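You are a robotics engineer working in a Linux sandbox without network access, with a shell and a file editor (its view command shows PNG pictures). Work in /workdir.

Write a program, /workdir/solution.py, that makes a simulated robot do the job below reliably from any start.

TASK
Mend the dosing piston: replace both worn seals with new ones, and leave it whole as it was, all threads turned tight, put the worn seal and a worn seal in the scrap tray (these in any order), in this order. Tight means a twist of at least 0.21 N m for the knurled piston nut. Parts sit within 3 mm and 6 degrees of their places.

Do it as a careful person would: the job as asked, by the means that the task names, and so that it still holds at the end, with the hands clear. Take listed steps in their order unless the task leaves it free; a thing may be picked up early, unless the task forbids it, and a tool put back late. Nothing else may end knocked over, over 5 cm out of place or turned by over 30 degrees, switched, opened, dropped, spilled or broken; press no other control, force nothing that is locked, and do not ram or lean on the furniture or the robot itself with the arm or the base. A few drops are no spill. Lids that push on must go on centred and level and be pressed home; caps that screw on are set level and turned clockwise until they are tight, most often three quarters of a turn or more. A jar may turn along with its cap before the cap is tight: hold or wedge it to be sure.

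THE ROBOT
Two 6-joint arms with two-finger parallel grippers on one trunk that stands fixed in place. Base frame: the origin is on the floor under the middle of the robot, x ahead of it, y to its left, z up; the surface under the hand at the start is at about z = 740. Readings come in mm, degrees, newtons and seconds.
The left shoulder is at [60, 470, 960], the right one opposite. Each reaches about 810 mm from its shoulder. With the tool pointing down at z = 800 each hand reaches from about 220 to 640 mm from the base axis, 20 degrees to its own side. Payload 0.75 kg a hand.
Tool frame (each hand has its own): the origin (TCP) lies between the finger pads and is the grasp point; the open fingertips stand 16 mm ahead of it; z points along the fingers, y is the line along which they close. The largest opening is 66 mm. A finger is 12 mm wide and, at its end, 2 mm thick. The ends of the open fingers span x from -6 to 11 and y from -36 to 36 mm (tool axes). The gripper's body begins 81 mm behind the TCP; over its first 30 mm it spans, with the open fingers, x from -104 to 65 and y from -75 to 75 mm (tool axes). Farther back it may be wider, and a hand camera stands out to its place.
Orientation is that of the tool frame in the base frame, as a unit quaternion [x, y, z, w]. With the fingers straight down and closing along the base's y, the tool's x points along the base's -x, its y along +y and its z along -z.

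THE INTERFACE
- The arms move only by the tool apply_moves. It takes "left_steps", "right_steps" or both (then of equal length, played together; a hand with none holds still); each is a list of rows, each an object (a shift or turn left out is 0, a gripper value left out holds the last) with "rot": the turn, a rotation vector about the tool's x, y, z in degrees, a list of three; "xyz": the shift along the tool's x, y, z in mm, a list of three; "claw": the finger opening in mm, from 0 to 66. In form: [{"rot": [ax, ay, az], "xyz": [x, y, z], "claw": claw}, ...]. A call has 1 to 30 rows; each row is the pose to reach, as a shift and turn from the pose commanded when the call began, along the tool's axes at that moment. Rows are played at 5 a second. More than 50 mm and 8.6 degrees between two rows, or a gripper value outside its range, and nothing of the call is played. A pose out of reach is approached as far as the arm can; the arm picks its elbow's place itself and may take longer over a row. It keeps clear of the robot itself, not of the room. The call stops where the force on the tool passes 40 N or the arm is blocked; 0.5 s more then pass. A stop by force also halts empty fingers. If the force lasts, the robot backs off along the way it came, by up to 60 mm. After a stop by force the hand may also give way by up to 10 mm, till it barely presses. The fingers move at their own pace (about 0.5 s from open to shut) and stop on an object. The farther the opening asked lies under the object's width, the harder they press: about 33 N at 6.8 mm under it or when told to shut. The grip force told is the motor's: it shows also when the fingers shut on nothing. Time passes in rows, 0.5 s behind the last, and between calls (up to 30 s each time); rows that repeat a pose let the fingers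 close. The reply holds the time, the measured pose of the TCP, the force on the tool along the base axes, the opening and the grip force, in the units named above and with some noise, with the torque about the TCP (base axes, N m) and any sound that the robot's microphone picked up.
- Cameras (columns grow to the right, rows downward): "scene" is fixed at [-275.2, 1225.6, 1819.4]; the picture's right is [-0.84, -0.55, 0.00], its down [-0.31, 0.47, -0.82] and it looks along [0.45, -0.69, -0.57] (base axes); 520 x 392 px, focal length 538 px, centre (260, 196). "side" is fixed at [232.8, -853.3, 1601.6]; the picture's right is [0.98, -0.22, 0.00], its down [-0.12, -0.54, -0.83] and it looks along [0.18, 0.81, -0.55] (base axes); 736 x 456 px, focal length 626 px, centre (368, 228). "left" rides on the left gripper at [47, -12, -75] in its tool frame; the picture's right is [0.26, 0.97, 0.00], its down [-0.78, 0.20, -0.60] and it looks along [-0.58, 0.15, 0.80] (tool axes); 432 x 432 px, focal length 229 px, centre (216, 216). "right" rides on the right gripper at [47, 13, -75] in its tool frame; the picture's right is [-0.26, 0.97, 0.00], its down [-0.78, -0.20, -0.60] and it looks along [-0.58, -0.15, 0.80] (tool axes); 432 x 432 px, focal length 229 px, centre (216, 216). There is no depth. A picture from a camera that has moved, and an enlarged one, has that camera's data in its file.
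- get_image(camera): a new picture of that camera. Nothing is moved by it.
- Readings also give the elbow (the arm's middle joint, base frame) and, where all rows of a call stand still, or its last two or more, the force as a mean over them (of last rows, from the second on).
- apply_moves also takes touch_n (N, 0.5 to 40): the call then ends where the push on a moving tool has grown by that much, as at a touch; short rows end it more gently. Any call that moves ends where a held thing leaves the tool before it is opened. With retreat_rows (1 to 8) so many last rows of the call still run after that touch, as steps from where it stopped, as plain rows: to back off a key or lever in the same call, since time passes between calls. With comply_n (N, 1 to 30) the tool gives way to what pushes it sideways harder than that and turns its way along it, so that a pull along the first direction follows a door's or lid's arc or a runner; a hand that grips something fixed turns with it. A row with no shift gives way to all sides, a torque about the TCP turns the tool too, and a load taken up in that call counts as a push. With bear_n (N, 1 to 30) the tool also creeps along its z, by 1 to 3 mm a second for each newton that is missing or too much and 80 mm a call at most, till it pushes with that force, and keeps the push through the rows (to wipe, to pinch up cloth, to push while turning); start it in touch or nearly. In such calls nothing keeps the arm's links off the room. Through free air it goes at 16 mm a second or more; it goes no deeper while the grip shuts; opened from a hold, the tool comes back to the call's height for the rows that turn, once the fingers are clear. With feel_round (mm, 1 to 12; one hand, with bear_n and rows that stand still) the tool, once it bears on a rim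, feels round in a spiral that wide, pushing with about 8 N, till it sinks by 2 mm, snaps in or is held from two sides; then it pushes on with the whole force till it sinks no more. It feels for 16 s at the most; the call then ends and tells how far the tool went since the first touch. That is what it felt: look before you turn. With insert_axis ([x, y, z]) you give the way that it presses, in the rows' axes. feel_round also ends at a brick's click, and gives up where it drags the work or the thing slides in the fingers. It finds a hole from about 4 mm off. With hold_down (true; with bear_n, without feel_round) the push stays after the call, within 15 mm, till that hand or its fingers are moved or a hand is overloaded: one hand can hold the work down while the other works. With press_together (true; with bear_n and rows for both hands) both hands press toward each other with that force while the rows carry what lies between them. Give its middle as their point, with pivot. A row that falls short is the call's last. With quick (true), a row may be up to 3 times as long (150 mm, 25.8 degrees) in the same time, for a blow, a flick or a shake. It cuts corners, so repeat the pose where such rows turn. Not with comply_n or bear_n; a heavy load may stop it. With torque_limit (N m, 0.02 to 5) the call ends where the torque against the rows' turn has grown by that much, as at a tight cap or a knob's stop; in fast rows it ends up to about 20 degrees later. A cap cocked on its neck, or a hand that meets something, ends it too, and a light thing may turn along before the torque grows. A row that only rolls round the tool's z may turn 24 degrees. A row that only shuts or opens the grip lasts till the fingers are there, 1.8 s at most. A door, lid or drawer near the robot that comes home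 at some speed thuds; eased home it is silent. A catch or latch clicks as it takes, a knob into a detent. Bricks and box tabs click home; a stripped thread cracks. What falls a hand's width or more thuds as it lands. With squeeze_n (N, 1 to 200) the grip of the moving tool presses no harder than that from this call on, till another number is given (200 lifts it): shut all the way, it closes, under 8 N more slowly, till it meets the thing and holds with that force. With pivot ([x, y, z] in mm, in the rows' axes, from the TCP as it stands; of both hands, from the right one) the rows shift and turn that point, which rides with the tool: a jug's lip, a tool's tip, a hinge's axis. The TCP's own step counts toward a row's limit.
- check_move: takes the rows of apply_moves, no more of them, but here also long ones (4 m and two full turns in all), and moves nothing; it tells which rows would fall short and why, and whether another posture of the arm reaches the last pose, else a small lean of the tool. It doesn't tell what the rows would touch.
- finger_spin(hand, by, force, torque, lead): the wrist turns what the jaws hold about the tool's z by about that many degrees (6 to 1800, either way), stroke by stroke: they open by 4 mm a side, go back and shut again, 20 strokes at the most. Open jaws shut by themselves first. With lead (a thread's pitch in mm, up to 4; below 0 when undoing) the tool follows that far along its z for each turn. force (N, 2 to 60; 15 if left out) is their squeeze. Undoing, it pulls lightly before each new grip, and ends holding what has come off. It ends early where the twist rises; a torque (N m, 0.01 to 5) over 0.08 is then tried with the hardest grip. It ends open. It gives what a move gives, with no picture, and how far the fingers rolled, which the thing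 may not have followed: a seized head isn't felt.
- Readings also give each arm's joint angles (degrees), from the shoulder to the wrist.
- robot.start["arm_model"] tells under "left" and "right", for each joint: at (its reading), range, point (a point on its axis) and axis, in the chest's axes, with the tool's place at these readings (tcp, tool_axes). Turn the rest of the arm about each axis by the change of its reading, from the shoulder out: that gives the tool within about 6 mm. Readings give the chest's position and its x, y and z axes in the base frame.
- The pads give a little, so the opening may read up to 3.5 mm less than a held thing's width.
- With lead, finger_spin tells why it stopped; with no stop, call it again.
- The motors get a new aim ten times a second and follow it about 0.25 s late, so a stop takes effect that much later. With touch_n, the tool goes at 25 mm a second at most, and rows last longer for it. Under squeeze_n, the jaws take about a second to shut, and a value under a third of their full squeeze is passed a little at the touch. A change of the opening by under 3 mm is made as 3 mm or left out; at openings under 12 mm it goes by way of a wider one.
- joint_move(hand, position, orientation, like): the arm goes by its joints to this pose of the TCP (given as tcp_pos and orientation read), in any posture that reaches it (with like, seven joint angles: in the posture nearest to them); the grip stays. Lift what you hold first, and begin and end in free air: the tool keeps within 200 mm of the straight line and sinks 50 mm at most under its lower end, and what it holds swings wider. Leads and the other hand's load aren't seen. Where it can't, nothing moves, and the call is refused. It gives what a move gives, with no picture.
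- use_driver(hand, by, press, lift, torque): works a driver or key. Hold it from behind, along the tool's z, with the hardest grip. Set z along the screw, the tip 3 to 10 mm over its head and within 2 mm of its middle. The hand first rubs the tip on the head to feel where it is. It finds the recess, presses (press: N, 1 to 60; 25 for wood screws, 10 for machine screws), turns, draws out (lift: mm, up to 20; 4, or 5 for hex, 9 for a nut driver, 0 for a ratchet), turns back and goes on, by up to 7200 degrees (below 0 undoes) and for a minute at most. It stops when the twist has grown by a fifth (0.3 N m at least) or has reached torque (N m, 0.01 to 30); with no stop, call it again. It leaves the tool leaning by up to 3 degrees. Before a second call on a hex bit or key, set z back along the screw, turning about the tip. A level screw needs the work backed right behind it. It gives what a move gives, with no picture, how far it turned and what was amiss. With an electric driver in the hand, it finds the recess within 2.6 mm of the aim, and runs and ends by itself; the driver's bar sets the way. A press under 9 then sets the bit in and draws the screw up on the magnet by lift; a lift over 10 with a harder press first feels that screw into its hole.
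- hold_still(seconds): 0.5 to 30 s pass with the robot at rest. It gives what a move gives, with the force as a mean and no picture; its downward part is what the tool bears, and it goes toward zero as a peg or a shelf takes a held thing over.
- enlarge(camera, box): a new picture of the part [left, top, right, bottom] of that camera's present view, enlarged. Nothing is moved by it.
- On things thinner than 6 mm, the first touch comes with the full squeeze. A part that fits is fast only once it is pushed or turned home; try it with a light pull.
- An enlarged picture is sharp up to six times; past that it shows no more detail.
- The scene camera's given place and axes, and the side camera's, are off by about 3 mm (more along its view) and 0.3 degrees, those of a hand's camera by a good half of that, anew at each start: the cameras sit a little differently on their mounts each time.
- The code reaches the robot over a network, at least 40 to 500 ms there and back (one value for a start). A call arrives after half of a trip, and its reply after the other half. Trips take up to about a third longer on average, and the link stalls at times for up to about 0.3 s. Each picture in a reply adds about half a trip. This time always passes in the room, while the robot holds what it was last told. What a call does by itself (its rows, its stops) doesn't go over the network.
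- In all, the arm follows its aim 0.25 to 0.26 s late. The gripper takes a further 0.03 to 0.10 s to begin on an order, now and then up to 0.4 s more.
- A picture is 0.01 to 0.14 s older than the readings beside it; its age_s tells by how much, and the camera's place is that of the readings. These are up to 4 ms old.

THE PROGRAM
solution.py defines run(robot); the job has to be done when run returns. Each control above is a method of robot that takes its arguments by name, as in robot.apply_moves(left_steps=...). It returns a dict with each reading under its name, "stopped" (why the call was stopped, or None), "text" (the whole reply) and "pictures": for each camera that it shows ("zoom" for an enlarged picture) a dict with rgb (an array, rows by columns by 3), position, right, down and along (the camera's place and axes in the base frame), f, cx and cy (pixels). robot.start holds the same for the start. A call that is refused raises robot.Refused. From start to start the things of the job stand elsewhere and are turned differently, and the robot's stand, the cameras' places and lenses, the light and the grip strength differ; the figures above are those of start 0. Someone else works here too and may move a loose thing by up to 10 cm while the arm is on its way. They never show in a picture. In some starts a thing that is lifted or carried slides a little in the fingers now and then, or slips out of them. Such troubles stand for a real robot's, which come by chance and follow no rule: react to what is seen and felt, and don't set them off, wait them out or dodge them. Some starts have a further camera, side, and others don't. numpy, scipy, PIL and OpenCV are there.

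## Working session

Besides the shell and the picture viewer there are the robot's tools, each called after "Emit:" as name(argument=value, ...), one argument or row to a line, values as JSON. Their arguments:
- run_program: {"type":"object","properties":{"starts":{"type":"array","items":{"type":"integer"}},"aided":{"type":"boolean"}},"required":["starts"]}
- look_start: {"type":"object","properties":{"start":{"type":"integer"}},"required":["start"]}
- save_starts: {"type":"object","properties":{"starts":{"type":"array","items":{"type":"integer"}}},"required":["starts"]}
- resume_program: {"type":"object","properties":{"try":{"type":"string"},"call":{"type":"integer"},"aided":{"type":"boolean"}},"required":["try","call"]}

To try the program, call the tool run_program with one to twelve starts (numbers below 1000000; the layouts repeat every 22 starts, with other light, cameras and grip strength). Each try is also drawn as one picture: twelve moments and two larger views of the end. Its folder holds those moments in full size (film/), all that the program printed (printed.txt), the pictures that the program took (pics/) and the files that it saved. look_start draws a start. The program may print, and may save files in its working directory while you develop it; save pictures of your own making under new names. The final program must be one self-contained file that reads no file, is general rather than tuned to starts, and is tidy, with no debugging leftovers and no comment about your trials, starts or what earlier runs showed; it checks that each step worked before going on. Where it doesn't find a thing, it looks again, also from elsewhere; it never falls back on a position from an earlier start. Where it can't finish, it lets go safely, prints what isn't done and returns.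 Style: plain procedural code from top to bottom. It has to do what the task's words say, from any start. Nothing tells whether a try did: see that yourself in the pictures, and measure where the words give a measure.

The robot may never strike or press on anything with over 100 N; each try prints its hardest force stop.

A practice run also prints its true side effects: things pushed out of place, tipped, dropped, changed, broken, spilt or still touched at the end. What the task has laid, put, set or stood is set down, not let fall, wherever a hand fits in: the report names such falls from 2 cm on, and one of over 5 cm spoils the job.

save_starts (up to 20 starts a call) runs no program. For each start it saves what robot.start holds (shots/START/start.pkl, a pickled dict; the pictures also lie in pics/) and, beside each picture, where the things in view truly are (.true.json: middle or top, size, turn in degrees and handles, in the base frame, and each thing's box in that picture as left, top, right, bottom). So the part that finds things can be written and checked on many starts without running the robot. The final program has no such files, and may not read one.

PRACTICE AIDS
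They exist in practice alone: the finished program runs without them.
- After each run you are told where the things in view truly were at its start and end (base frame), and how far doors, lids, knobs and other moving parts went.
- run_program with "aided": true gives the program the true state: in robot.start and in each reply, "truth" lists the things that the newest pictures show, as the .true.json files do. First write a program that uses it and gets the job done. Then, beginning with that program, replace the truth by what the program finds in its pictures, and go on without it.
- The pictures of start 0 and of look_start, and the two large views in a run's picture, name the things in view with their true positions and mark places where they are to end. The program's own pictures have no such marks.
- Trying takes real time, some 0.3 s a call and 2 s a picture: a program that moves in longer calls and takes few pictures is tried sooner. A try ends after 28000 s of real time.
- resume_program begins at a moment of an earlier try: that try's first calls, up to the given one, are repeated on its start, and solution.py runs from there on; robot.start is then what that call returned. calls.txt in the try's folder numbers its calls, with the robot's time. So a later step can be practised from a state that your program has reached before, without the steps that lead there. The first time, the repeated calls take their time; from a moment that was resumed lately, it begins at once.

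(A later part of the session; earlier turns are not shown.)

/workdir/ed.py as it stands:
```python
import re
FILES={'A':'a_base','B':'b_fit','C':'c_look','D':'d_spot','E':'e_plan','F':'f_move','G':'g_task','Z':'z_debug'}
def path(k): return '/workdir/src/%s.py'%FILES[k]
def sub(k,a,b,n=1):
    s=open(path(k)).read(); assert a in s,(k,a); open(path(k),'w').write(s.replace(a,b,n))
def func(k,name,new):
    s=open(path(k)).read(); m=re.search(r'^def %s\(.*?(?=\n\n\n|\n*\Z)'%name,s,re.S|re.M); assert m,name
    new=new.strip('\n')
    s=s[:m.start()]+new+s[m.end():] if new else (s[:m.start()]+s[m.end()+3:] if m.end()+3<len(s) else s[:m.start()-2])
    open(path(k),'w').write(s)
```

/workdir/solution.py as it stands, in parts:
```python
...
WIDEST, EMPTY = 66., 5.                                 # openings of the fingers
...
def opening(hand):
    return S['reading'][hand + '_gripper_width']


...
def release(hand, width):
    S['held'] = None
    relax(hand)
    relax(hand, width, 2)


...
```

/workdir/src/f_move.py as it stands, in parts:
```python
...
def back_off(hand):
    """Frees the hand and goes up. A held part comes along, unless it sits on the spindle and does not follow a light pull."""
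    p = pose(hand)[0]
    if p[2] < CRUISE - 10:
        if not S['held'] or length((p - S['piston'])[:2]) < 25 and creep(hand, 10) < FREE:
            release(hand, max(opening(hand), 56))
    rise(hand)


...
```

```bash
cd /workdir && cat src/b_fit.py src/c_look.py
```

```text
# ---------------------------------------------------------------- fitting outlines to pictures

def project(picture, points):
    d = np.asarray(points, float) - picture['position']
    depth = np.maximum(d @ picture['along'], 1.)
    return np.stack([picture['cx'] - .5 + picture['f'] * (d @ picture['right']) / depth,
                     picture['cy'] - .5 + picture['f'] * (d @ picture['down']) / depth], -1)


def inside(picture, pixels, border=3):
    return (pixels > border).all(-1) & (pixels < np.array(picture['rgb'].shape[1::-1]) - border - 1).all(-1)


def sample(image, pixels):
    pixels = pixels.astype(np.float32)
    return cv2.remap(image, pixels[..., 0], pixels[..., 1], cv2.INTER_LINEAR, borderMode=cv2.BORDER_REPLICATE)


def log_image(picture, blur=.8):
    return cv2.GaussianBlur(np.log(picture['rgb'].astype(np.float32) + 25), (0, 0), blur)


def colour_dot(a, b):
    """Product of two colour differences, in which hue counts for more than brightness."""
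    grey = a.mean(-1) * b.mean(-1)
    return grey + 3 * ((a * b).sum(-1) - 3 * grey)


def edge_field(image, blur):
    """For each pixel, the doubled direction of the edge there, with a length near 1 on clear edges."""
    gx, gy = cv2.Sobel(image, -1, 1, 0) * blur / 8, cv2.Sobel(image, -1, 0, 1) * blur / 8
    xx, xy, yy = colour_dot(gx, gx), colour_dot(gx, gy), colour_dot(gy, gy)
    return np.dstack([xx - yy, 2 * xy]) / (xx + yy + .03 ** 2)[..., None]


def circle(radius, z, outward=0., upward=0.):
    """Edge points, each with its direction. A rounded edge is given by its core and the way from there to the middle of its arc."""
    a = np.linspace(0, 2 * np.pi, int(max(36, 3.5 * radius)), endpoint=False)
    rays = np.c_[np.cos(a), np.sin(a), 0 * a]
    return np.c_[radius * rays + z * UP, np.cross(UP, rays), outward * rays + upward * UP]


def line(start, end, step=2.5):
    way = np.subtract(end, start)
    count = int(length(way) / step) + 1
    return np.c_[start + np.outer(np.arange(count) + .5, way) / count, np.tile(way / length(way), (count, 1)), np.zeros((count, 3))]


def hidden(points, eye, shape):
    """Which points the shape's own rings and boxes hide from the eye."""
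    sight = eye - points
    sight = np.where(np.abs(sight) < 1e-9, 1e-9, sight)
    covered = np.zeros(len(points), bool)
    for outer, inner, low, high in shape.get('rings', ()):
        first, last = np.sort(np.clip((np.array([[low], [high]]) - points[:, 2]) / sight[:, 2], 0, 1), 0)
        nearest = np.clip(-(points[:, :2] * sight[:, :2]).sum(1) / (sight[:, :2] ** 2).sum(1), first, last)
        radii = length(points[:, :2] + np.array([first, last, nearest])[..., None] * sight[:, :2])
        covered |= (last > first + 1e-4) & (radii[2] < outer - .05) & (radii[:2].max(0) > inner + .05)
    for low, high in shape.get('boxes', ()):
        a, b = (np.add(low, .05) - points) / sight, (np.subtract(high, .05) - points) / sight
        covered |= np.maximum(np.minimum(a, b).max(1), 0) < np.minimum(np.maximum(a, b).min(1), 1)
    return covered


def in_sight(picture, points):
    """Which points lie within the picture and are not behind the hand or what it holds."""
    pixels = project(picture, points)
    seen = inside(picture, pixels)
    if 'mask' in picture:
        column, row = pixels[seen].round().astype(int).T
        seen[seen] = picture['mask'][row, column] == 0
    return seen


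def visible_edges(picture, shape, place, R):
    """The edge points that the picture can show, with their pixels and the normals of the edges there."""
    eye, (points, ways, bulges) = (picture['position'] - place) @ R, np.split(shape['edges'], 3, 1)
    grazing = np.cross(ways, eye - points)
    grazing /= length(grazing)[:, None] + 1e-9
    facing, radii = (grazing * bulges).sum(1), length(bulges)
    points = points + grazing * (np.sign(facing) * radii)[:, None]
    seen = (np.abs(facing) >= .7 * radii) & ~hidden(points, eye, shape) & in_sight(picture, points @ R.T + place)
    points, ways = points[seen], ways[seen]
    pixels = project(picture, points @ R.T + place)
    along = project(picture, (points + .1 * ways) @ R.T + place) - pixels
    return points, pixels, np.c_[along[:, 1], -along[:, 0]] / (length(along)[:, None] + 1e-9)


def nearest_edges(image, pixels, normals, reach):
    """Looks across each edge point for the picture's own edge. Gives its offset and how clear it is."""
    steps = np.arange(-reach - 1, reach + 1.01, .5)
    across = pixels[:, None] + steps[:, None] * normals[:, None]
    profile = sum(sample(image, across + k * normals[:, None, ::-1] * [-1, 1]) for k in range(-2, 3)) / 5
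    change = profile[:, 2:] - profile[:, :-2]
    slope, steps = np.sqrt(np.maximum(colour_dot(change, change), 0)), steps[1:-1]
    peaks = np.zeros_like(slope)
    peaks[:, 1:-1] = slope[:, 1:-1] * (slope[:, 1:-1] >= slope[:, 2:]) * (slope[:, 1:-1] > slope[:, :-2])
    best = np.argmax(peaks / (peaks + .12) * np.exp(-.5 * (steps / (.6 * reach)) ** 2), 1).clip(1, len(steps) - 2)
    rows = np.arange(len(best))
    before, top, after = (slope[rows, best + k] for k in (-1, 0, 1))
    offset = steps[best] + .25 * np.clip((before - after) / np.minimum(before - 2 * top + after, -1e-6), -1, 1)
    return offset, peaks[rows, best] ** 2 / (peaks[rows, best] ** 2 + .035 ** 2)


def rough_poses(picture, shape, place, R, spread):
    """Tries many poses round a guess, ever more finely, and gives the few whose outline fits best."""
    points, _, normals = visible_edges(picture, shape, place, R)
    if len(points) < 12:
        return []
    every = len(points) // 150 + 1
    points, (nx, ny) = points[::every], normals[::every].T
    scale = picture['f'] / ((place - picture['position']) @ picture['along'])
    dice, changes = np.random.default_rng(0), np.zeros((1, 6))
    for share, blur, keep in ((1, max(.8, max(spread[:3]) / 12), 60), (.3, .6, 30), (.12, .35, 15), (.05, .2, 4)):
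        blur = max(1., blur * scale)
        changes = np.vstack([changes, dice.choice(changes, 3000) + dice.uniform(-share, share, (3000, 6)) * spread])
        tried = points @ (turn(changes[:, 3:]) @ R).transpose(0, 2, 1) + place + changes[:, None, :3]
        field = sample(edge_field(log_image(picture, blur), blur), project(picture, tried))
        changes = changes[np.argsort(-(field[..., 0] * (nx ** 2 - ny ** 2) + field[..., 1] * 2 * nx * ny).mean(1))[:keep]]
    return [(place + change[:3], turn(change[3:]) @ R) for change in changes]


def fit(picture, shape, guess, guess_R, spread):
    """The pose of a shape in a picture, and the share of its edges found there.

    spread tells how far the pose may be from the guess: three shifts and three turns."""
    spread, image, best = np.array(spread, float), log_image(picture), (guess, guess_R, 0.)
    stiffness = 1 / (spread / 2 + 1e-3) ** 2
    for place, R in rough_poses(picture, shape, guess, guess_R, spread):
        for reach in (4, 3, 2.5, 2.5):
            points, pixels, normals = visible_edges(picture, shape, place, R)
            if len(points) < 12:
                break
            offset, clear = nearest_edges(image, pixels, normals, reach)
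            found = pixels + offset[:, None] * normals
            for _ in range(4):
                arms = points @ R.T
                pixels = project(picture, arms + place)
                miss = ((found - pixels) * normals).sum(1)
                rates = np.stack([((project(picture, arms + place + .01 * unit) - pixels) * normals).sum(1) * 100 for unit in np.eye(3)], 1)
                rates = np.c_[rates, np.radians(np.cross(arms, rates))]
                weighted = rates.T * clear / (1 + (miss / (.22 * reach)) ** 2) / 4
                change = np.linalg.solve(weighted @ rates + np.diag(stiffness),
                                         weighted @ miss + np.r_[guess - place, turn_vector(guess_R @ R.T)] * stiffness)
                place, R = place + change[:3], turn(change[3:]) @ R
        else:
            best = max(best, (place, R, float(np.mean(clear * np.exp(-.5 * miss ** 2)))), key=lambda result: result[2])
    note_fit(picture, shape, guess, guess_R, spread, best)  #D
    return best


# ---------------------------------------------------------------- the shapes, and measuring them

# Outer radius, bore radius and height.
PARTS = {'new seal': (25, 12.3, 11), 'worn seal': (25, 12.5, 11), 'guide ring': (24.5, 12.4, 16),
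         'follower plate': (23, 5.4, 11), 'nut': (15, 5.3, 16)}
FILLET, CHAMFER = 1.4, .6
WORN_STACK = ['worn seal', 'guide ring', 'worn seal', 'follower plate', 'nut']
NEW_STACK = ['new seal', 'guide ring', 'new seal', 'follower plate', 'nut']
FLANGE = 75.                        # the height of the piston's flange over the table; the others count from the flange
SEATS = (0, 11, 27, 38, 49, 65)
SLEEVE, STUD = 37.2, 61.4
TRAY_HALF, TRAY_RIM, TRAY_FLOOR = np.array([70., 50.]), 28., 4.
PITCH, STROKE = 1.5, 150            # the nut's thread, and how far the wrist rolls to either side
TIGHT, TIGHT_ENOUGH = .35, .28      # N m: the twist that is aimed at, and the least if the fingers slip before it
FREE = 2.5                          # a part that follows a light pull this far is free
ROUNDS = 16                         # how often the job is taken up again after a trouble
GOOD = .42                          # the share of an outline that has to be found


def turned_shape(circles, rings):
    return {'circles': circles, 'rings': rings, 'edges': np.vstack([circle(*c) for c in circles])}


def part_shape(kind, z=0.):
    """A part with its base at this height. A seal's edges are rounded, the others' are chamfered."""
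    outer, bore, height = PARTS[kind]
    if 'seal' in kind:
        circles = [(radius - out * FILLET, z + height / 2 + up * (height / 2 - FILLET), out * FILLET * .707, up * FILLET * .707)
                   for radius, out in ((outer, 1), (bore, -1)) for up in (-1, 1)]
        insets = [(0, FILLET), (.32 * FILLET, .32 * FILLET), (FILLET, 0)]
    else:
        insets = [(0, CHAMFER), (CHAMFER, 0)]
        circles = [(radius, z + h) for radius in (outer, bore) for h in (CHAMFER, height - CHAMFER)]
        circles += [(outer - CHAMFER, z + height), (bore + CHAMFER, z + height)]
    return turned_shape(circles, [(outer - r, bore + r, z + h, z + height - h) for r, h in insets])


def stack():
    return NEW_STACK if S['stripped'] else WORN_STACK


def entry_height(kind):
    """Where a part meets the spindle: a ring at the sleeve's top, the others at the stud's."""
    return SLEEVE if PARTS[kind][1] > 10 else STUD


def piston_shape(count, nut_gap=0.):
    """The piston with this many parts on it."""
    circles = [(23, 0), (23, -8), (12, 33.3), (10.5, SLEEVE), (4.9, 59.8), (4.15, STUD)]
    rings = [(23, 0, -8, 0)] + [(radius, 0, 0, z) for radius, z in circles[2:]]
    for kind, seat in zip(NEW_STACK[:count], SEATS):
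        part = part_shape(kind, seat + nut_gap * (kind == 'nut'))
        circles, rings = circles + part['circles'], rings + part['rings']
    return turned_shape(circles, rings)


def tray_shape():
    (x, y), z = TRAY_HALF, TRAY_RIM - 1.5
    return {'edges': np.vstack([line(*ends) for side in (-1, 1) for ends in (([10 - x, side * y, z], [x - 10, side * y, z]),
                                                                            ([side * x, 10 - y, z], [side * x, y - 10, z]))])}


def finger_corners(width, side):
    """The corners of one finger in the tool's frame, from its tip backward."""
    return np.array([[x, side * (width / 2 + y), z]
                     for z, xs, ys in ((14.7, (-1.2, 8.9), (-.1, .4)), (-16.3, (-12, 14.6), (2.8, 15.6)), (-55, (-29, 29), (4, 26)))
                     for x in xs for y in ys])


def fingertip_shape(hand):
    edges = []
    for side in (-1, 1):
        corners = finger_corners(opening(hand), side)
        pairs = [(0, 2), (0, 4), (3, 7)] + [(2, 6)] * ((side == 1) == (hand == 'left'))
        edges += [line(corners[a], corners[b]) for a, b in pairs]
    return {'edges': np.vstack(edges)}


def placed(picture, p, R):
    """The picture with its camera shifted and turned."""
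    return dict(picture, position=p + R @ picture['position'], **{axis: R @ picture[axis] for axis in ('right', 'down', 'along')})


def masked(picture, points):
    """The picture with the convex outline of these points marked as hidden."""
    mask = picture.get('mask', np.zeros(picture['rgb'].shape[:2], np.uint8)).copy()
    hull = cv2.convexHull(project(picture, points).clip(-9999, 9999).round().astype(np.int32))
    cv2.fillConvexPoly(mask, hull, 1)
    cv2.polylines(mask, [hull], True, 1, 5)
    return dict(picture, mask=mask)


def snapshot(hand, point=None, half=45.):
    """A picture of the hand's camera, enlarged round a point if one is given. Its camera is in the tool's frame."""
    camera = S['camera'][hand]
    if point is None:
        picture = call('get_image', camera=hand)['pictures'][hand]
    else:
        view, size = placed(camera, *pose(hand)), camera['rgb'].shape[0]
        radius = np.clip(half * view['f'] / max((point - view['position']) @ view['along'], 1), size / 12, size / 2)
        centre = np.clip(project(view, point), radius, size - radius)
        picture = call('enlarge', camera=hand, box=np.r_[centre - radius, centre + radius].round().astype(int).tolist())['pictures']['zoom']
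    picture['n'] = len(LOG)  #D
    return dict(picture, **{key: camera[key] for key in ('position', 'right', 'down', 'along')})


def look(hand, point=None, half=45.):
    """The same in the room's frame, with the fingers masked."""
    picture = snapshot(hand, point, half)
    for side in (-1, 1):
        corners = finger_corners(opening(hand), side)
        picture = masked(masked(picture, corners[:8]), corners[4:])
    return placed(picture, *pose(hand))


def align_camera(hand):
    """Corrects the camera's place on the hand by where it sees the fingertips."""
    found = []
    for width in (34, 50, WIDEST):
        relax(hand, width, 3)
        p, R = pose(hand)
        shift, _, quality = fit(snapshot(hand, p + R @ [0, 0, 3], 50), fingertip_shape(hand), np.zeros(3), np.eye(3), [5, 5, 5, .4, .4, .4])
        note('  fingers', opening(hand), shift, quality)  #D
        found += [shift] * (quality > .6)
    if found:
        S['camera'][hand]['position'] -= np.median(found, 0)
    S['aligned'].add(hand)


def measure(hand, picture, shape, guess, spread, doubt=4.):
    """The place of a thing that stands level, or None. The tilt that it seems to have is the hand's, and is noted."""
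    place, R, quality = fit(picture, shape, guess, np.eye(3), [spread] * 2 + [min(spread, 10)] + [doubt] * 2 + [0])
    if quality < GOOD or tilt_angle(R) > doubt + 2:
        note('  measure failed', place - guess, turn_vector(R)[:2], quality)  #D
        return None
    p, back = pose(hand)[0], tilt_to(R[:, 2]).T
    axes = arm_axes(hand, p)
    S['tilt'][hand] = axes.T @ back @ axes @ S['tilt'][hand]
    note('  measure', p + back @ (place - p) - guess, turn_vector(R)[:2], quality, turn_vector(S['tilt'][hand]))  #D
    return p + back @ (place - p)


def measure_held(hand, picture):
    """Finds how the part lies in the fingers. Gives the picture with the part masked."""
    held, (p, R) = S['held'], pose(hand)
    shape, (middle, axis) = part_shape(held['kind']), held['grip']
    for spread in ([4, 4, 4, 8, 8, 0], [10, 10, 10, 25, 25, 0]):
        place, tilt, quality = fit(picture, shape, p + R @ middle, tilt_to(R @ axis), spread)
        note('  held', (place - p) @ R, (place - p) @ R - middle, np.degrees(tilt[:, 2] @ R)[:2], quality)  #D
        if quality > GOOD:
            held['grip'] = ((place - p) @ R, tilt[:, 2] @ R)
            return masked(picture, shape['edges'][:, :3] @ tilt.T + place)
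    raise Trouble('the %s is not seen in the fingers' % held['kind'])


def without_held(hand, picture):
    """The picture with the held part masked, and a margin round it."""
    if not S['held']:
        return picture
    (p, R), (middle, axis), (outer, _, height) = pose(hand), S['held']['grip'], PARTS[S['held']['kind']]
    outline = np.vstack([circle(outer + 2, z)[:, :3] for z in (-2, height + 2)])
    return masked(picture, outline @ tilt_to(R @ axis).T + p + R @ middle)


def see_part(hand, part, spread):
    """Measures the place of a loose part, and tells whether it lies flat about where it was."""
    place = measure(hand, look(hand, part['place'] + UP * 8, 35 + spread), part_shape(part['kind']), part['place'], spread)
    if place is not None:
        part['place'] = place
    return place is not None


def see_askew(hand, kind, middle, spread, tilts, least):
    """Looks for a part that is tilted by about one of these angles, any way round. Gives its middle and its axes, or None."""
    picture, shape = look(hand, middle, 38 + spread), part_shape(kind, -PARTS[kind][2] / 2)
    guesses = [np.eye(3)] + [turn([0, 0, angle]) @ turn([tilt, 0, 0]) for tilt in tilts for angle in range(0, 360, 40)]
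    place, R, quality = max((fit(picture, shape, middle, R, [spread, spread, 6, 12, 12, 12]) for R in guesses), key=lambda found: found[2])
    note('  askew', kind, place - middle, tilt_angle(R), quality)  #D
    return (place, R) if quality > least and tilt_angle(R) > 7 else None


def stack_in(picture):
    """How many parts the picture shows on the piston, and how far the nut stands above its seat."""
    states = [(count, 0.) for count in range(6)] + [(5, gap) for gap in (2., 4., 6., 8., 10.)]
    spread = [5, 5, 4, 4, 4, 0]
    qualities = [fit(picture, piston_shape(*state), S['piston'], np.eye(3), spread)[2] for state in states]
    note('  stack', np.array(qualities))  #D
    return states[np.argmax(qualities)] if max(qualities) > GOOD else (S['count'], S['gap'])
```

```bash
cd /workdir && cat src/d_spot.py
```

```text
# ---------------------------------------------------------------- spotting things in wide pictures

CELL, MAP_HALF = 2., 330.       # the map of the table round the piston


def grid_points(centre, half, step, z):
    """Points over a square of the table. Rows run along x, columns along y."""
    line_of = np.arange(-half, half + .1, step)
    return np.stack(np.meshgrid(centre[0] + line_of, centre[1] + line_of, [z], indexing='ij'), -1)[:, :, 0]


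def peaks(points, score, count, apart):
    """The best few points that lie apart from each other, each with its score."""
    found, score = [], score.copy()
    while len(found) < count and score.max(initial=0) > 0:
        found.append((score.max(), points[score.argmax()]))
        score[length(points - found[-1][1]) < apart] = 0
    return found


def piston_candidates(picture):
    """Places where the picture shows the piston's colours in their order: block, seal, ring, seal, plate and nut."""
    teal, brown, white, steel, brass = (60, 85, 85), (115, 75, 50), (200, 198, 190), (165, 165, 165), (175, 145, 70)
    bands = [(25, -68, 0, teal), (25, -56, 0, teal), (25, -44, 0, teal), (25, 5.5, 0, brown), (24.5, 19, 0, white), (25, 32.5, 0, brown),
             (19, 49, 1, steel), (15, 57, 0, brass), (10, 65, 1, brass)]
    a = np.radians(np.arange(0, 360, 36))
    rays = np.c_[np.cos(a), np.sin(a), 0 * a]
    spots = np.vstack([radius * rays + z * UP for radius, z, _, _ in bands])
    normals = np.vstack([rays * (1 - flat) + UP * flat for _, _, flat, _ in bands])
    colours = np.log(np.repeat([band[3] for band in bands], len(a), 0) + 25.)
    places = grid_points([450, 0], 480, 4, TABLE + FLANGE).reshape(-1, 3)
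    places = places[(places[:, 0] > 220) & (places[:, 0] < 720) & in_sight(picture, places)]
    if not len(places):
        return []
    sight = picture['position'] - places
    weights = np.maximum(sight / length(sight)[:, None] @ normals.T - .15, 0)
    weights /= weights.sum(1, keepdims=True)
    seen = sample(log_image(picture), project(picture, places[:, None] + spots))
    seen, model = (c - (c * weights[..., None]).sum(1, keepdims=True) for c in (seen, colours[None]))
    both, seen, model = ((colour_dot(c, d) * weights).sum(1) for c, d in ((seen, model), (seen, seen), (model, model)))
    return peaks(places, 2 * both / (seen + model), 3, 60)


def has_colour(rgb, kind):
    red, green, blue = np.moveaxis(rgb.astype(float) + 8, -1, 0)
    if kind == 'new seal':
        return blue > 1.3 * red
    if kind == 'worn seal':
        return (red > 1.25 * green) & (red < 2 * green)
    if kind == 'tray':
        return red > 1.45 * green + .5 * np.abs(green - blue)
    if kind == 'nut':
        return ((green > 1.25 * blue) | (green > 200)) & (red < 1.5 * green)
    return (blue > .78 * red) & (blue < 1.3 * red)


def ring_scores(picture, kind, places):
    """How well a part that lies flat at each of these places would fit the picture."""
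    (outer, bore, height), field = PARTS[kind], edge_field(log_image(picture, 1.2), 1.2)
    outline, top = np.vstack([circle(outer, height - 1)[::2], circle(bore, height - 1)[::2]]), circle((outer + bore) / 2, height)[::3]
    score, seen = np.zeros(len(places)), np.flatnonzero(in_sight(picture, places + UP * height))
    for first in range(0, len(seen), 20000):
        some = seen[first:first + 20000]
        some = some[has_colour(sample(picture['rgb'], project(picture, places[some, None] + top[:, :3])), kind).mean(1) > .6]
        if len(some):
            pixels = project(picture, places[some, None] + outline[:, :3])
            along = project(picture, places[some, None] + outline[:, :3] + outline[:, 3:6]) - pixels
            (tx, ty), edges = np.moveaxis(along / length(along)[..., None], -1, 0), sample(field, pixels)
            score[some] = (edges[..., 0] * (ty ** 2 - tx ** 2) - edges[..., 1] * 2 * tx * ty).mean(1)
    return score


def map_cells(height=0.):
    return grid_points(S['piston'], MAP_HALF, CELL, S['piston'][2] - FLANGE + height)


def top_views(pictures, cells):
    """The colour of each cell in each picture, and whether the picture shows it."""
    colours = [sample(cv2.GaussianBlur(picture['rgb'], (0, 0), .7), project(picture, cells)) for picture in pictures]
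    seen = [in_sight(picture, cells) & (length(cells - picture['position']) < 1.6 * (picture['position'][2] - TABLE)) for picture in pictures]
    return np.array(colours), np.array(seen)


def table_cells(pictures):
    """The cells that show bare table, by the commonest colour round the piston, and those that show white paper."""
    cells = map_cells()
    colours, seen = top_views(pictures, cells)
    near, logs = seen & (length(cells[..., :2] - S['piston'][:2]) < 150), np.log(colours + 25.)
    if not near.any():
        raise Trouble('the table is not seen')
    light, hue = logs.mean(-1), logs - logs.mean(-1, keepdims=True)
    light, hue = light - np.median(light[near]), hue - np.median(hue[near], 0)
    bare = (seen & (length(hue) < .11) & (light > -.6)).any(0).astype(np.uint8)
    bare = cv2.morphologyEx(cv2.medianBlur(bare, 3), cv2.MORPH_OPEN, np.ones((5, 5), np.uint8))
    _, patches, sizes, _ = cv2.connectedComponentsWithStats(bare)
    bare = (bare > 0) & (sizes[patches, cv2.CC_STAT_AREA] > 800)
    return bare, ~bare & (seen & (hue[..., 0] - hue[..., 1] > -.17) & (hue[..., 2] > .08) & (light > -.3)).any(0)


def leaflet_in(bare, paper):
    """The foot of the leaflet behind the piston: its middle, its axes and half its width."""
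    border = map_cells()[paper & (cv2.dilate(bare.astype(np.uint8), np.ones((5, 5), np.uint8)) > 0)] - S['piston']
    best = (0, S['piston'] + [MAP_HALF, 0, 0], np.eye(3), MAP_HALF)
    for angle in range(-65, 66):
        axes = turn([0, 0, angle])
        back, sideways = (border @ axes[:, :2]).T
        for depth in range(70, 260, 3):
            along = sideways[np.abs(back - depth) < 3.5]
            if len(along) > max(best[0], 60):
                low, high = min(along.min(), -150), max(along.max(), 120)
                best = (len(along), S['piston'] + axes @ [depth - 2, (low + high) / 2, 0], axes, (high - low) / 2 + 15)
    note('  leaflet', best[0], best[1] - S['piston'], turn_vector(best[2])[2], best[3])  #D
    return best[1:]


def tray_in(pictures):
    """The middle and the axes of the red tray, or None."""
    cells = map_cells(TRAY_RIM - 3)
    colours, seen = top_views(pictures, cells)
    votes = (np.where(has_colour(colours, 'tray'), 1, -.7) * seen).sum(0) / np.maximum(seen.sum(0), 1)
    patch, best = grid_points([0, 0], 90, CELL, 0), (.4, None)
    for angle in range(0, 180, 2):
        axes = turn([0, 0, angle])
        shape = (np.abs(patch @ axes[:, :2]) < TRAY_HALF).all(-1)
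        cover = cv2.filter2D(votes.astype(np.float32), -1, (shape / shape.sum()).astype(np.float32), borderType=cv2.BORDER_CONSTANT)
        if cover.max() > best[0]:
            best = (cover.max(), (cells[cover > cover.max() - .003].mean(0) - UP * (TRAY_RIM - 3), axes))
    note('  tray', best[0], best[1] and best[1][0], best[1] and turn_vector(best[1][1])[2])  #D
    return best[1]


def in_tray(places, margin=-18):
    centre, axes = S['tray']
    return (np.abs((places - centre) @ axes[:, :2]) < TRAY_HALF + margin).all(-1)


def depth_in(region):
    """How far each cell of the map lies within this region."""
    return cv2.distanceTransform(np.pad(region, 1).astype(np.uint8), cv2.DIST_L2, 5)[1:-1, 1:-1] * CELL


def patch_scores(pictures, bare):
    """A low score for patches of the table that were bare before and are covered now: a part may lie there, though not flat."""
    cells = map_cells()
    covered = S['bare'] & ~bare & top_views(pictures, cells)[1].any(0)
    depth = depth_in(covered & ~in_tray(cells, 10) & (length(cells[..., :2] - S['piston'][:2]) > 55))
    return (depth > 5) * np.minimum(.5 + depth / 250, .6)


def parts_in(pictures, bare, kinds):
    """These parts, as far as the pictures show them on the table or in the tray."""
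    places, off_table = map_cells(), cv2.distanceTransform((~bare).astype(np.uint8), cv2.DIST_L2, 5) * CELL
    off_table[in_tray(places)], places[in_tray(places), 2] = 0, places[0, 0, 2] + TRAY_FLOOR
    likely = (off_table < 100) & (length(places[..., :2] - S['piston'][:2]) > 38)
    places, off_table, patches = places[likely], off_table[likely], patch_scores(pictures, bare)[likely]
    scores, parts, kinds = {}, [], list(kinds)
    for kind in set(kinds):
        flat = np.max([ring_scores(picture, kind, places) for picture in pictures], 0) - .2 * (off_table > PARTS[kind][0] + 8)
        missed = sum(length(places - part['place']) < 25 for part in S['missed'] if part['kind'] == kind)
        scores[kind] = np.maximum(flat, patches) - .1 * missed
    while kinds and max(scores[kind].max() for kind in kinds) > .5:
        kind = max(kinds, key=lambda kind: scores[kind].max())
        parts.append({'kind': kind, 'place': places[scores[kind].argmax()], 'quality': scores[kind].max()})
        note('  spotted', *parts[-1].values())  #D
        kinds.remove(kind)
        away = length(places - parts[-1]['place'])
        for score in scores.values():
            score[away < np.where(score > .6, 22, 40)] = 0
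    return parts


def free_spots(bare):
    """Spots of the table, and how far each is from anything but the loose parts."""
    cells = map_cells()
    for part in S['loose']:
        if not in_tray(part['place']):
            bare = bare | (length(cells[..., :2] - part['place'][:2]) < PARTS[part['kind']][0] + 12)
    return cells[::3, ::3].reshape(-1, 3), depth_in(bare)[::3, ::3].ravel()
```

```bash
cd /workdir && python3 - <<'E'
from ed import *
sub('F', "release(hand, max(opening(hand), 56))", "release(hand, np.clip(opening(hand), 56, WIDEST))")
E
grep -n "np.clip(opening" src/f_move.py; grep -n "opening(hand)" src/[a-g]*.py | grep -v '#D'; ls hook.txt; cat resume.txt; python3 final.py; cp solution.py bak/final_040.py
```

```text
144:            release(hand, np.clip(opening(hand), 56, WIDEST))
src/a_base.py:161:def opening(hand):
src/a_base.py:177:    if held and opening(hand) < max(held['width'] - 8, EMPTY):
src/a_base.py:178:        while opening(hand) < held['width'] - 1:
src/a_base.py:179:            held['width'] = opening(hand)
src/a_base.py:181:        S['held'] = held if opening(hand) > EMPTY else None
src/c_look.py:75:        corners = finger_corners(opening(hand), side)
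src/c_look.py:113:        corners = finger_corners(opening(hand), side)
src/f_move.py:144:            release(hand, np.clip(opening(hand), 56, WIDEST))
src/g_task.py:13:    if not -7 < opening(hand) - (outer - bore + 4 if by_wall(grip) else 2 * outer) < 1.5:
src/g_task.py:15:    S['held'], S['last'] = {'kind': kind, 'meant': grip, 'grip': grip, 'width': opening(hand), 'baulked': False}, kind
036_start306 458
undefined set() unused {'_', 'run'}
1585 lines, longest 152ls: cannot access 'hook.txt': No such file or directory
```

Emit:
run_program(
  starts=[315,400,401,402,403,404,405,406,407,408,409,410],
  aided=false,
)

```text
start 315: the program ran to its end; ended at 840 s after 583 calls; force stops 0; side effects: none; picture: runs/040_start315/film.png
truly, at the start (base frame, mm): new seal middle [321.0, -21.0, 745.0], turned 166.0 degrees; guide ring middle [427.0, -127.0, 834.0], turned -135.0 degrees; new seal middle [356.0, -206.0, 745.0], turned 29.0 degrees; follower plate middle [427.0, -127.0, 858.0], turned -135.0 degrees; knurled piston nut middle [427.0, -127.0, 872.0], turned -135.0 degrees; worn seal middle [427.0, -127.0, 820.0], turned -135.0 degrees; worn seal middle [427.0, -127.0, 847.0], turned -135.0 degrees; scrap top [515.0, -3.0, 744.0], turned -140.0 degrees; scrap tray middle [515.0, -3.0, 754.0], turned -140.0 degrees; knurled coil nut middle [534.0, 163.0, 748.0], turned 45.0 degrees; coil plug middle [579.0, 117.0, 754.0], turned -135.0 degrees; knurled coil nut middle [576.0, 205.0, 748.0], turned 45.0 degrees; bronze silencer middle [652.0, 80.0, 770.0], turned -135.0 degrees; coil plug middle [622.0, 159.0, 754.0], turned -135.0 degrees; white spares box left side middle [217.0, -309.0, 741.0], turned to -0.0 degrees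 (shut 90.0, open 0.0); white spares box left front ear middle [151.0, -244.0, 741.0], turned to -0.0 degrees (shut 90.0, open 0.0)
truly, at the end (base frame, mm): new seal middle [428.0, -127.0, 847.0], turned 143.0 degrees; guide ring middle [428.0, -127.0, 834.0], turned -139.0 degrees; new seal middle [427.0, -127.0, 820.0], turned -10.0 degrees; follower plate middle [428.0, -127.0, 858.0], turned -171.0 degrees; knurled piston nut middle [427.0, -127.0, 872.0], turned -96.0 degrees; worn seal middle [504.0, 20.0, 749.0], turned 35.0 degrees; worn seal middle [544.0, -23.0, 749.0], turned 14.0 degrees; scrap top [520.0, -2.0, 744.0], turned -140.0 degrees; white spares box lid middle [268.0, -512.0, 741.0], turned to -0.0 degrees (shut 90.0, open 0.0); white spares box back wall middle [206.0, -451.0, 741.0], turned to -0.0 degrees (shut 90.0, open 0.0); white spares box left lid wing middle [338.0, -446.0, 741.0], turned to 0.0 degrees (shut 90.0, open 0.0); white spares box left back ear middle [282.0, -375.0, 741.0], turned to 0.0 degrees (shut 90.0, open 0.0); white spares box lid flap middle [326.0, -570.0, 741.0], turned to 0.0 degrees (shut 90.0, open 0.0); white spares box right lid wing middle [202.0, -582.0, 741.0], turned to 0.0 degrees (shut 90.0, open 0.0); white spares box middle [141.0, -385.0, 741.0], turned -135.0 degrees; white spares box left side middle [217.0, -309.0, 741.0], turned to -0.0 degrees (shut 90.0, open 0.0)
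truly, parts that move: white spares box left side turns from 90 (shut) to 0 (open) degrees: -0 at the start, -0 to -0 on the way, -0 at the end; white spares box left front ear turns from 90 (shut) to 0 (open) degrees: -0 at the start, -0 to -0 on the way, -0 at the end; white spares box left back ear turns from 90 (shut) to 0 (open) degrees: 0 at the start, 0 to 0 on the way, 0 at the end; white spares box left lid wing turns from 90 (shut) to 0 (open) degrees: 0 at the start, 0 to 0 on the way, 0 at the end; white spares box back wall turns from 90 (shut) to 0 (open) degrees: -0 at the start, -0 to -0 on the way, -0 at the end; white spares box lid turns from 90 (shut) to 0 (open) degrees: -0 at the start, -0 to -0 on the way, -0 at the end; white spares box lid flap turns from 90 (shut) to 0 (open) degrees: 0 at the start, 0 to 0 on the way, 0 at the end; white spares box right lid wing turns from 90 (shut) to 0 (open) degrees: 0 at the start, 0 to 0 on the way, 0 at the end
Trouble: the new seal is not where it was. Taking stock again.
The nut is tight with 0.39 N m.
Trouble: there is no way into the tray. Taking stock again.
The piston is mended and the worn seals are in the scrap tray.

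start 400: the program ran to its end; ended at 996 s after 583 calls; force stops 0; side effects: none; picture: runs/040_start400/film.png
truly, at the start (base frame, mm): new seal middle [324.0, 54.0, 745.0], turned 142.0 degrees; guide ring middle [442.0, 113.0, 834.0], turned -90.0 degrees; new seal middle [502.0, -10.0, 745.0], turned 66.0 degrees; follower plate middle [442.0, 113.0, 858.0], turned -90.0 degrees; knurled piston nut middle [442.0, 113.0, 872.0], turned -90.0 degrees; worn seal middle [442.0, 113.0, 820.0], turned -90.0 degrees; worn seal middle [442.0, 113.0, 847.0], turned -90.0 degrees; scrap top [426.0, 217.0, 744.0], turned -92.0 degrees; white spares box left front ear middle [330.0, -165.0, 741.0], turned to -0.0 degrees (shut 90.0, open 0.0); white spares box left side middle [422.0, -165.0, 741.0], turned to -0.0 degrees (shut 90.0, open 0.0); white spares box left back ear middle [514.0, -166.0, 741.0], turned to 0.0 degrees (shut 90.0, open 0.0); white spares box front wall middle [330.0, -272.0, 741.0], turned to -0.0 degrees (shut 90.0, open 0.0); white spares box wall top middle [301.0, -272.0, 741.0], turned to -0.0 degrees (shut 90.0, open 0.0); white spares box inner wall middle [273.0, -272.0, 741.0], turned to -0.0 degrees (shut 90.0, open 0.0); white spares box middle [422.0, -272.0, 741.0], turned -90.0 degrees; scrap tray middle [426.0, 217.0, 754.0], turned -92.0 degrees
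truly, at the end (base frame, mm): new seal middle [442.0, 113.0, 847.0], turned 165.0 degrees; guide ring middle [442.0, 112.0, 834.0], turned -91.0 degrees; new seal middle [442.0, 112.0, 820.0], turned -60.0 degrees; follower plate middle [443.0, 113.0, 858.0], turned -92.0 degrees; knurled piston nut middle [442.0, 112.0, 872.0], turned -40.0 degrees; worn seal middle [457.0, 218.0, 749.0], turned -88.0 degrees; worn seal middle [398.0, 217.0, 749.0], turned -82.0 degrees; scrap top [427.0, 215.0, 744.0], turned -90.0 degrees; knurled coil nut middle [312.0, 453.0, 748.0], turned 90.0 degrees; knurled coil nut middle [312.0, 513.0, 748.0], turned 90.0 degrees; seal tin middle [322.0, -483.0, 750.0], turned -78.0 degrees; knurled coil nut middle [312.0, 393.0, 748.0], turned 90.0 degrees; coil plug middle [377.0, 453.0, 754.0], turned -90.0 degrees; coil plug middle [377.0, 513.0, 754.0], turned -90.0 degrees; coil plug middle [377.0, 393.0, 754.0], turned -90.0 degrees; white spares box right front ear middle [330.0, -380.0, 741.0], turned to -0.0 degrees (shut 90.0, open 0.0)
truly, parts that move: white spares box left front ear turns from 90 (shut) to 0 (open) degrees: -0 at the start, -0 to -0 on the way, -0 at the end; white spares box left side turns from 90 (shut) to 0 (open) degrees: -0 at the start, -0 to -0 on the way, -0 at the end; white spares box left back ear turns from 90 (shut) to 0 (open) degrees: 0 at the start, 0 to 0 on the way, 0 at the end; white spares box front wall turns from 90 (shut) to 0 (open) degrees: -0 at the start, -0 to -0 on the way, -0 at the end; white spares box wall top turns from 90 (shut) to 0 (open) degrees: -0 at the start, -0 to -0 on the way, -0 at the end; white spares box inner wall turns from 90 (shut) to 0 (open) degrees: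 -0 at the start, -0 to -0 on the way, -0 at the end; white spares box right front ear turns from 90 (shut) to 0 (open) degrees: -0 at the start, -0 to -0 on the way, -0 at the end; white spares box right side turns from 90 (shut) to 0 (open) degrees: -0 at the start, -0 to -0 on the way, -0 at the end
Trouble: the new seal is not where it was. Taking stock again.
The nut is tight with 0.44 N m.
The piston is mended and the worn seals are in the scrap tray.

start 401: the program ran to its end; ended at 885 s after 513 calls; force stops 0; side effects: none; picture: runs/040_start401/film.png
truly, at the start (base frame, mm): new seal middle [447.0, 30.0, 745.0], turned 54.0 degrees; guide ring middle [392.0, 163.0, 834.0], turned -90.0 degrees; new seal middle [473.0, 163.0, 745.0], turned 102.0 degrees; follower plate middle [392.0, 163.0, 858.0], turned -90.0 degrees; knurled piston nut middle [392.0, 163.0, 872.0], turned -90.0 degrees; worn seal middle [392.0, 163.0, 820.0], turned -90.0 degrees; worn seal middle [392.0, 163.0, 847.0], turned -90.0 degrees; scrap top [419.0, 297.0, 744.0], turned -83.0 degrees; white spares box left side middle [372.0, -115.0, 741.0], turned to -0.0 degrees (shut 90.0, open 0.0); white spares box left front ear middle [280.0, -115.0, 741.0], turned to -0.0 degrees (shut 90.0, open 0.0); pressure gauge middle [460.0, 468.0, 778.0], turned -90.0 degrees; white spares box left back ear middle [464.0, -115.0, 741.0], turned to 0.0 degrees (shut 90.0, open 0.0); bronze silencer middle [404.0, 468.0, 770.0], turned -90.0 degrees; bronze silencer middle [404.0, 538.0, 770.0], turned -90.0 degrees; white spares box middle [372.0, -222.0, 741.0], turned -90.0 degrees; coil plug middle [327.0, 443.0, 754.0], turned -90.0 degrees
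truly, at the end (base frame, mm): new seal middle [392.0, 163.0, 847.0], turned 56.0 degrees; guide ring middle [392.0, 163.0, 834.0], turned -90.0 degrees; new seal middle [392.0, 163.0, 820.0], turned 32.0 degrees; follower plate middle [391.0, 163.0, 858.0], turned -94.0 degrees; knurled piston nut middle [392.0, 163.0, 871.0], turned -67.0 degrees; worn seal middle [394.0, 292.0, 749.0], turned -75.0 degrees; worn seal middle [445.0, 302.0, 749.0], turned -69.0 degrees; scrap top [420.0, 298.0, 744.0], turned -83.0 degrees; knurled coil nut middle [262.0, 503.0, 748.0], turned 90.0 degrees; knurled coil nut middle [262.0, 443.0, 748.0], turned 90.0 degrees; coil plug middle [327.0, 503.0, 754.0], turned -90.0 degrees; coil plug middle [327.0, 443.0, 754.0], turned -90.0 degrees; seal tin middle [272.0, -432.0, 750.0], turned -78.0 degrees; bronze silencer middle [404.0, 468.0, 770.0], turned -90.0 degrees; knurled coil nut middle [262.0, 563.0, 748.0], turned 90.0 degrees; bronze silencer middle [404.0, 538.0, 770.0], turned -90.0 degrees
truly, parts that move: white spares box left side turns from 90 (shut) to 0 (open) degrees: -0 at the start, -0 to -0 on the way, -0 at the end; white spares box left front ear turns from 90 (shut) to 0 (open) degrees: -0 at the start, -0 to -0 on the way, -0 at the end; white spares box left back ear turns from 90 (shut) to 0 (open) degrees: 0 at the start, 0 to 0 on the way, 0 at the end; white spares box right front ear turns from 90 (shut) to 0 (open) degrees: -0 at the start, -0 to -0 on the way, -0 at the end; white spares box front wall turns from 90 (shut) to 0 (open) degrees: -0 at the start, -0 to -0 on the way, -0 at the end; white spares box wall top turns from 90 (shut) to 0 (open) degrees: -0 at the start, -0 to -0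 on the way, -0 at the end; white spares box inner wall turns from 90 (shut) to 0 (open) degrees: -0 at the start, -0 to -0 on the way, -0 at the end; white spares box left lid wing turns from 90 (shut) to 0 (open) degrees: 0 at the start, 0 to 0 on the way, 0 at the end
The nut is tight with 0.41 N m.
The piston is mended and the worn seals are in the scrap tray.

start 402: the program ran to its end; ended at 803 s after 588 calls; force stops 0; side effects: none; picture: runs/040_start402/film.png
truly, at the start (base frame, mm): new seal middle [421.0, -54.0, 745.0], turned 125.0 degrees; guide ring middle [442.0, 113.0, 834.0], turned -90.0 degrees; new seal middle [338.0, -4.0, 745.0], turned 103.0 degrees; follower plate middle [442.0, 113.0, 858.0], turned -90.0 degrees; knurled piston nut middle [442.0, 113.0, 872.0], turned -90.0 degrees; worn seal middle [442.0, 113.0, 820.0], turned -90.0 degrees; worn seal middle [442.0, 113.0, 847.0], turned -90.0 degrees; scrap top [364.0, 200.0, 744.0], turned -56.0 degrees; white spares box left front ear middle [330.0, -165.0, 741.0], turned to -0.0 degrees (shut 90.0, open 0.0); white spares box left side middle [422.0, -165.0, 741.0], turned to -0.0 degrees (shut 90.0, open 0.0); white spares box left back ear middle [514.0, -165.0, 741.0], turned to 0.0 degrees (shut 90.0, open 0.0); scrap tray middle [364.0, 200.0, 754.0], turned -56.0 degrees; white spares box front wall middle [330.0, -272.0, 741.0], turned to -0.0 degrees (shut 90.0, open 0.0); white spares box wall top middle [301.0, -272.0, 741.0], turned to -0.0 degrees (shut 90.0, open 0.0); white spares box inner wall middle [273.0, -272.0, 741.0], turned to -0.0 degrees (shut 90.0, open 0.0); white spares box middle [422.0, -272.0, 741.0], turned -90.0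 degrees
truly, at the end (base frame, mm): new seal middle [442.0, 113.0, 847.0], turned -43.0 degrees; guide ring middle [442.0, 113.0, 834.0], turned -91.0 degrees; new seal middle [442.0, 113.0, 820.0], turned 39.0 degrees; follower plate middle [442.0, 112.0, 858.0], turned -91.0 degrees; knurled piston nut middle [442.0, 113.0, 872.0], turned -27.0 degrees; worn seal middle [337.0, 187.0, 749.0], turned -161.0 degrees; worn seal middle [386.0, 216.0, 749.0], turned -175.0 degrees; scrap top [361.0, 201.0, 744.0], turned -56.0 degrees; seal tin middle [322.0, -482.0, 750.0], turned -78.0 degrees; knurled coil nut middle [312.0, 453.0, 748.0], turned 90.0 degrees; knurled coil nut middle [312.0, 513.0, 748.0], turned 90.0 degrees; knurled coil nut middle [312.0, 393.0, 748.0], turned 90.0 degrees; coil plug middle [377.0, 453.0, 754.0], turned -90.0 degrees; coil plug middle [377.0, 513.0, 754.0], turned -90.0 degrees; coil plug middle [377.0, 393.0, 754.0], turned -90.0 degrees; white spares box right front ear middle [330.0, -379.0, 741.0], turned to -0.0 degrees (shut 90.0, open 0.0)
truly, parts that move: white spares box left front ear turns from 90 (shut) to 0 (open) degrees: -0 at the start, -0 to -0 on the way, -0 at the end; white spares box left side turns from 90 (shut) to 0 (open) degrees: -0 at the start, -0 to -0 on the way, -0 at the end; white spares box left back ear turns from 90 (shut) to 0 (open) degrees: 0 at the start, 0 to 0 on the way, 0 at the end; white spares box front wall turns from 90 (shut) to 0 (open) degrees: -0 at the start, -0 to -0 on the way, -0 at the end; white spares box wall top turns from 90 (shut) to 0 (open) degrees: -0 at the start, -0 to -0 on the way, -0 at the end; white spares box inner wall turns from 90 (shut) to 0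 (open) degrees: -0 at the start, -0 to -0 on the way, -0 at the end; white spares box right front ear turns from 90 (shut) to 0 (open) degrees: -0 at the start, -0 to -0 on the way, -0 at the end; white spares box right side turns from 90 (shut) to 0 (open) degrees: -0 at the start, -0 to -0 on the way, -0 at the end
Trouble: the new seal slipped out of the fingers. Taking stock again.
The nut is tight with 0.36 N m.
The piston is mended and the worn seals are in the scrap tray.

start 403: the program ran to its end; ended at 900 s after 543 calls; force stops 0; side effects: none; picture: runs/040_start403/film.png
truly, at the start (base frame, mm): new seal middle [321.0, -21.0, 745.0], turned 166.0 degrees; guide ring middle [427.0, -127.0, 834.0], turned -135.0 degrees; new seal middle [356.0, -205.0, 745.0], turned 29.0 degrees; follower plate middle [427.0, -127.0, 858.0], turned -135.0 degrees; knurled piston nut middle [427.0, -127.0, 872.0], turned -135.0 degrees; worn seal middle [427.0, -127.0, 820.0], turned -135.0 degrees; worn seal middle [427.0, -127.0, 847.0], turned -135.0 degrees; scrap top [515.0, -2.0, 744.0], turned -140.0 degrees; white spares box left side middle [217.0, -309.0, 741.0], turned to -0.0 degrees (shut 90.0, open 0.0); white spares box left front ear middle [152.0, -244.0, 741.0], turned to -0.0 degrees (shut 90.0, open 0.0); scrap tray middle [515.0, -2.0, 754.0], turned -140.0 degrees; knurled coil nut middle [534.0, 163.0, 748.0], turned 45.0 degrees; white spares box left back ear middle [282.0, -374.0, 741.0], turned to 0.0 degrees (shut 90.0, open 0.0); coil plug middle [579.0, 117.0, 754.0], turned -135.0 degrees; piston leaflet middle [598.0, -320.0, 873.0], turned -129.0 degrees; white spares box middle [141.0, -385.0,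 741.0], turned -135.0 degrees
truly, at the end (base frame, mm): new seal middle [427.0, -127.0, 847.0], turned 146.0 degrees; guide ring middle [427.0, -127.0, 834.0], turned -137.0 degrees; new seal middle [428.0, -127.0, 820.0], turned 60.0 degrees; follower plate middle [427.0, -127.0, 858.0], turned -140.0 degrees; knurled piston nut middle [427.0, -127.0, 872.0], turned -82.0 degrees; worn seal middle [538.0, -22.0, 749.0], turned 136.0 degrees; worn seal middle [502.0, 20.0, 749.0], turned -108.0 degrees; scrap top [518.0, -1.0, 744.0], turned -139.0 degrees; white spares box lid middle [268.0, -512.0, 741.0], turned to -0.0 degrees (shut 90.0, open 0.0); white spares box back wall middle [207.0, -450.0, 741.0], turned to -0.0 degrees (shut 90.0, open 0.0); white spares box left lid wing middle [338.0, -446.0, 741.0], turned to 0.0 degrees (shut 90.0, open 0.0); white spares box left back ear middle [282.0, -374.0, 741.0], turned to 0.0 degrees (shut 90.0, open 0.0); white spares box lid flap middle [326.0, -570.0, 741.0], turned to 0.0 degrees (shut 90.0, open 0.0); white spares box right lid wing middle [202.0, -582.0, 741.0], turned to 0.0 degrees (shut 90.0, open 0.0); white spares box middle [141.0, -385.0, 741.0], turned -135.0 degrees; white spares box left side middle [217.0, -309.0, 741.0], turned to -0.0 degrees (shut 90.0, open 0.0)
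truly, parts that move: white spares box left side turns from 90 (shut) to 0 (open) degrees: -0 at the start, -0 to -0 on the way, -0 at the end; white spares box left front ear turns from 90 (shut) to 0 (open) degrees: -0 at the start, -0 to -0 on the way, -0 at the end; white spares box left back ear turns from 90 (shut) to 0 (open) degrees: 0 at the start, 0 to 0 on the way, 0 at the end; white spares box left lid wing turns from 90 (shut) to 0 (open) degrees: 0 at the start, 0 to 0 on the way, 0 at the end; white spares box back wall turns from 90 (shut) to 0 (open) degrees: -0 at the start, -0 to -0 on the way, -0 at the end; white spares box lid turns from 90 (shut) to 0 (open) degrees: -0 at the start, -0 to -0 on the way, -0 at the end; white spares box lid flap turns from 90 (shut) to 0 (open) degrees: 0 at the start, 0 to 0 on the way, 0 at the end; white spares box right lid wing turns from 90 (shut) to 0 (open) degrees: 0 at the start, 0 to 0 on the way, 0 at the end
The nut is tight with 0.40 N m.
The piston is mended and the worn seals are in the scrap tray.

start 404: the program ran to its end; ended at 840 s after 557 calls; force stops 0; side effects: none; picture: runs/040_start404/film.png
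truly, at the start (base frame, mm): new seal middle [495.0, 131.0, 745.0], turned -178.0 degrees; guide ring middle [442.0, 63.0, 834.0], turned -90.0 degrees; new seal middle [353.0, 77.0, 745.0], turned -66.0 degrees; follower plate middle [442.0, 63.0, 858.0], turned -90.0 degrees; knurled piston nut middle [442.0, 63.0, 872.0], turned -90.0 degrees; worn seal middle [442.0, 63.0, 820.0], turned -90.0 degrees; worn seal middle [442.0, 63.0, 847.0], turned -90.0 degrees; scrap top [375.0, 199.0, 744.0], turned -90.0 degrees; white spares box left front ear middle [330.0, -215.0, 741.0], turned to -0.0 degrees (shut 90.0, open 0.0); white spares box left side middle [422.0, -215.0, 741.0], turned to -0.0 degrees (shut 90.0, open 0.0); scrap tray middle [375.0, 199.0, 754.0], turned -90.0 degrees; coil plug middle [377.0, 343.0, 754.0], turned -90.0 degrees; white spares box left back ear middle [514.0, -216.0, 741.0], turned to 0.0 degrees (shut 90.0, open 0.0); knurled coil nut middle [312.0, 343.0, 748.0], turned 90.0 degrees; bronze silencer middle [454.0, 367.0, 770.0], turned -90.0 degrees; pressure gauge middle [510.0, 367.0, 778.0], turned -90.0 degrees
truly, at the end (base frame, mm): new seal middle [442.0, 63.0, 820.0], turned -68.0 degrees; guide ring middle [442.0, 62.0, 834.0], turned 38.0 degrees; new seal middle [442.0, 63.0, 847.0], turned 49.0 degrees; follower plate middle [443.0, 62.0, 858.0], turned -81.0 degrees; knurled piston nut middle [442.0, 62.0, 872.0], turned -120.0 degrees; worn seal middle [343.0, 198.0, 749.0], turned -75.0 degrees; worn seal middle [403.0, 200.0, 749.0], turned -62.0 degrees; scrap top [374.0, 196.0, 744.0], turned -89.0 degrees; knurled coil nut middle [312.0, 463.0, 748.0], turned 90.0 degrees; seal tin middle [322.0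, -533.0, 750.0], turned -78.0 degrees; knurled coil nut middle [312.0, 403.0, 748.0], turned 90.0 degrees; white spares box right front ear middle [330.0, -430.0, 741.0], turned to -0.0 degrees (shut 90.0, open 0.0); coil plug middle [377.0, 463.0, 754.0], turned -90.0 degrees; coil plug middle [377.0, 403.0, 754.0], turned -90.0 degrees; knurled coil nut middle [312.0, 343.0, 748.0], turned 90.0 degrees; bronze silencer middle [454.0, 437.0, 770.0], turned -90.0 degrees
truly, parts that move: white spares box left front ear turns from 90 (shut) to 0 (open) degrees: -0 at the start, -0 to -0 on the way, -0 at the end; white spares box left side turns from 90 (shut) to 0 (open) degrees: -0 at the start, -0 to -0 on the way, -0 at the end; white spares box left back ear turns from 90 (shut) to 0 (open) degrees: 0 at the start, 0 to 0 on the way, 0 at the end; white spares box right front ear turns from 90 (shut) to 0 (open) degrees: -0 at the start, -0 to -0 on the way, -0 at the end; white spares box inner wall turns from 90 (shut) to 0 (open) degrees: -0 at the start, -0 to -0 on the way, -0 at the end; white spares box front wall turns from 90 (shut) to 0 (open) degrees: -0 at the start, -0 to -0 on the way, -0 at the end; white spares box wall top turns from 90 (shut) to 0 (open) degrees: -0 at the start, -0 to -0 on the way, -0 at the end; white spares box left lid wing turns from 90 (shut) to 0 (open) degrees: 0 at the start, 0 to 0 on the way, 0 at the end
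Trouble: the guide ring is not where it was. Taking stock again.
The nut is tight with 0.35 N m.
The piston is mended and the worn seals are in the scrap tray.

start 405: the program ran to its end; ended at 975 s after 550 calls; force stops 0; side effects: none; picture: runs/040_start405/film.png
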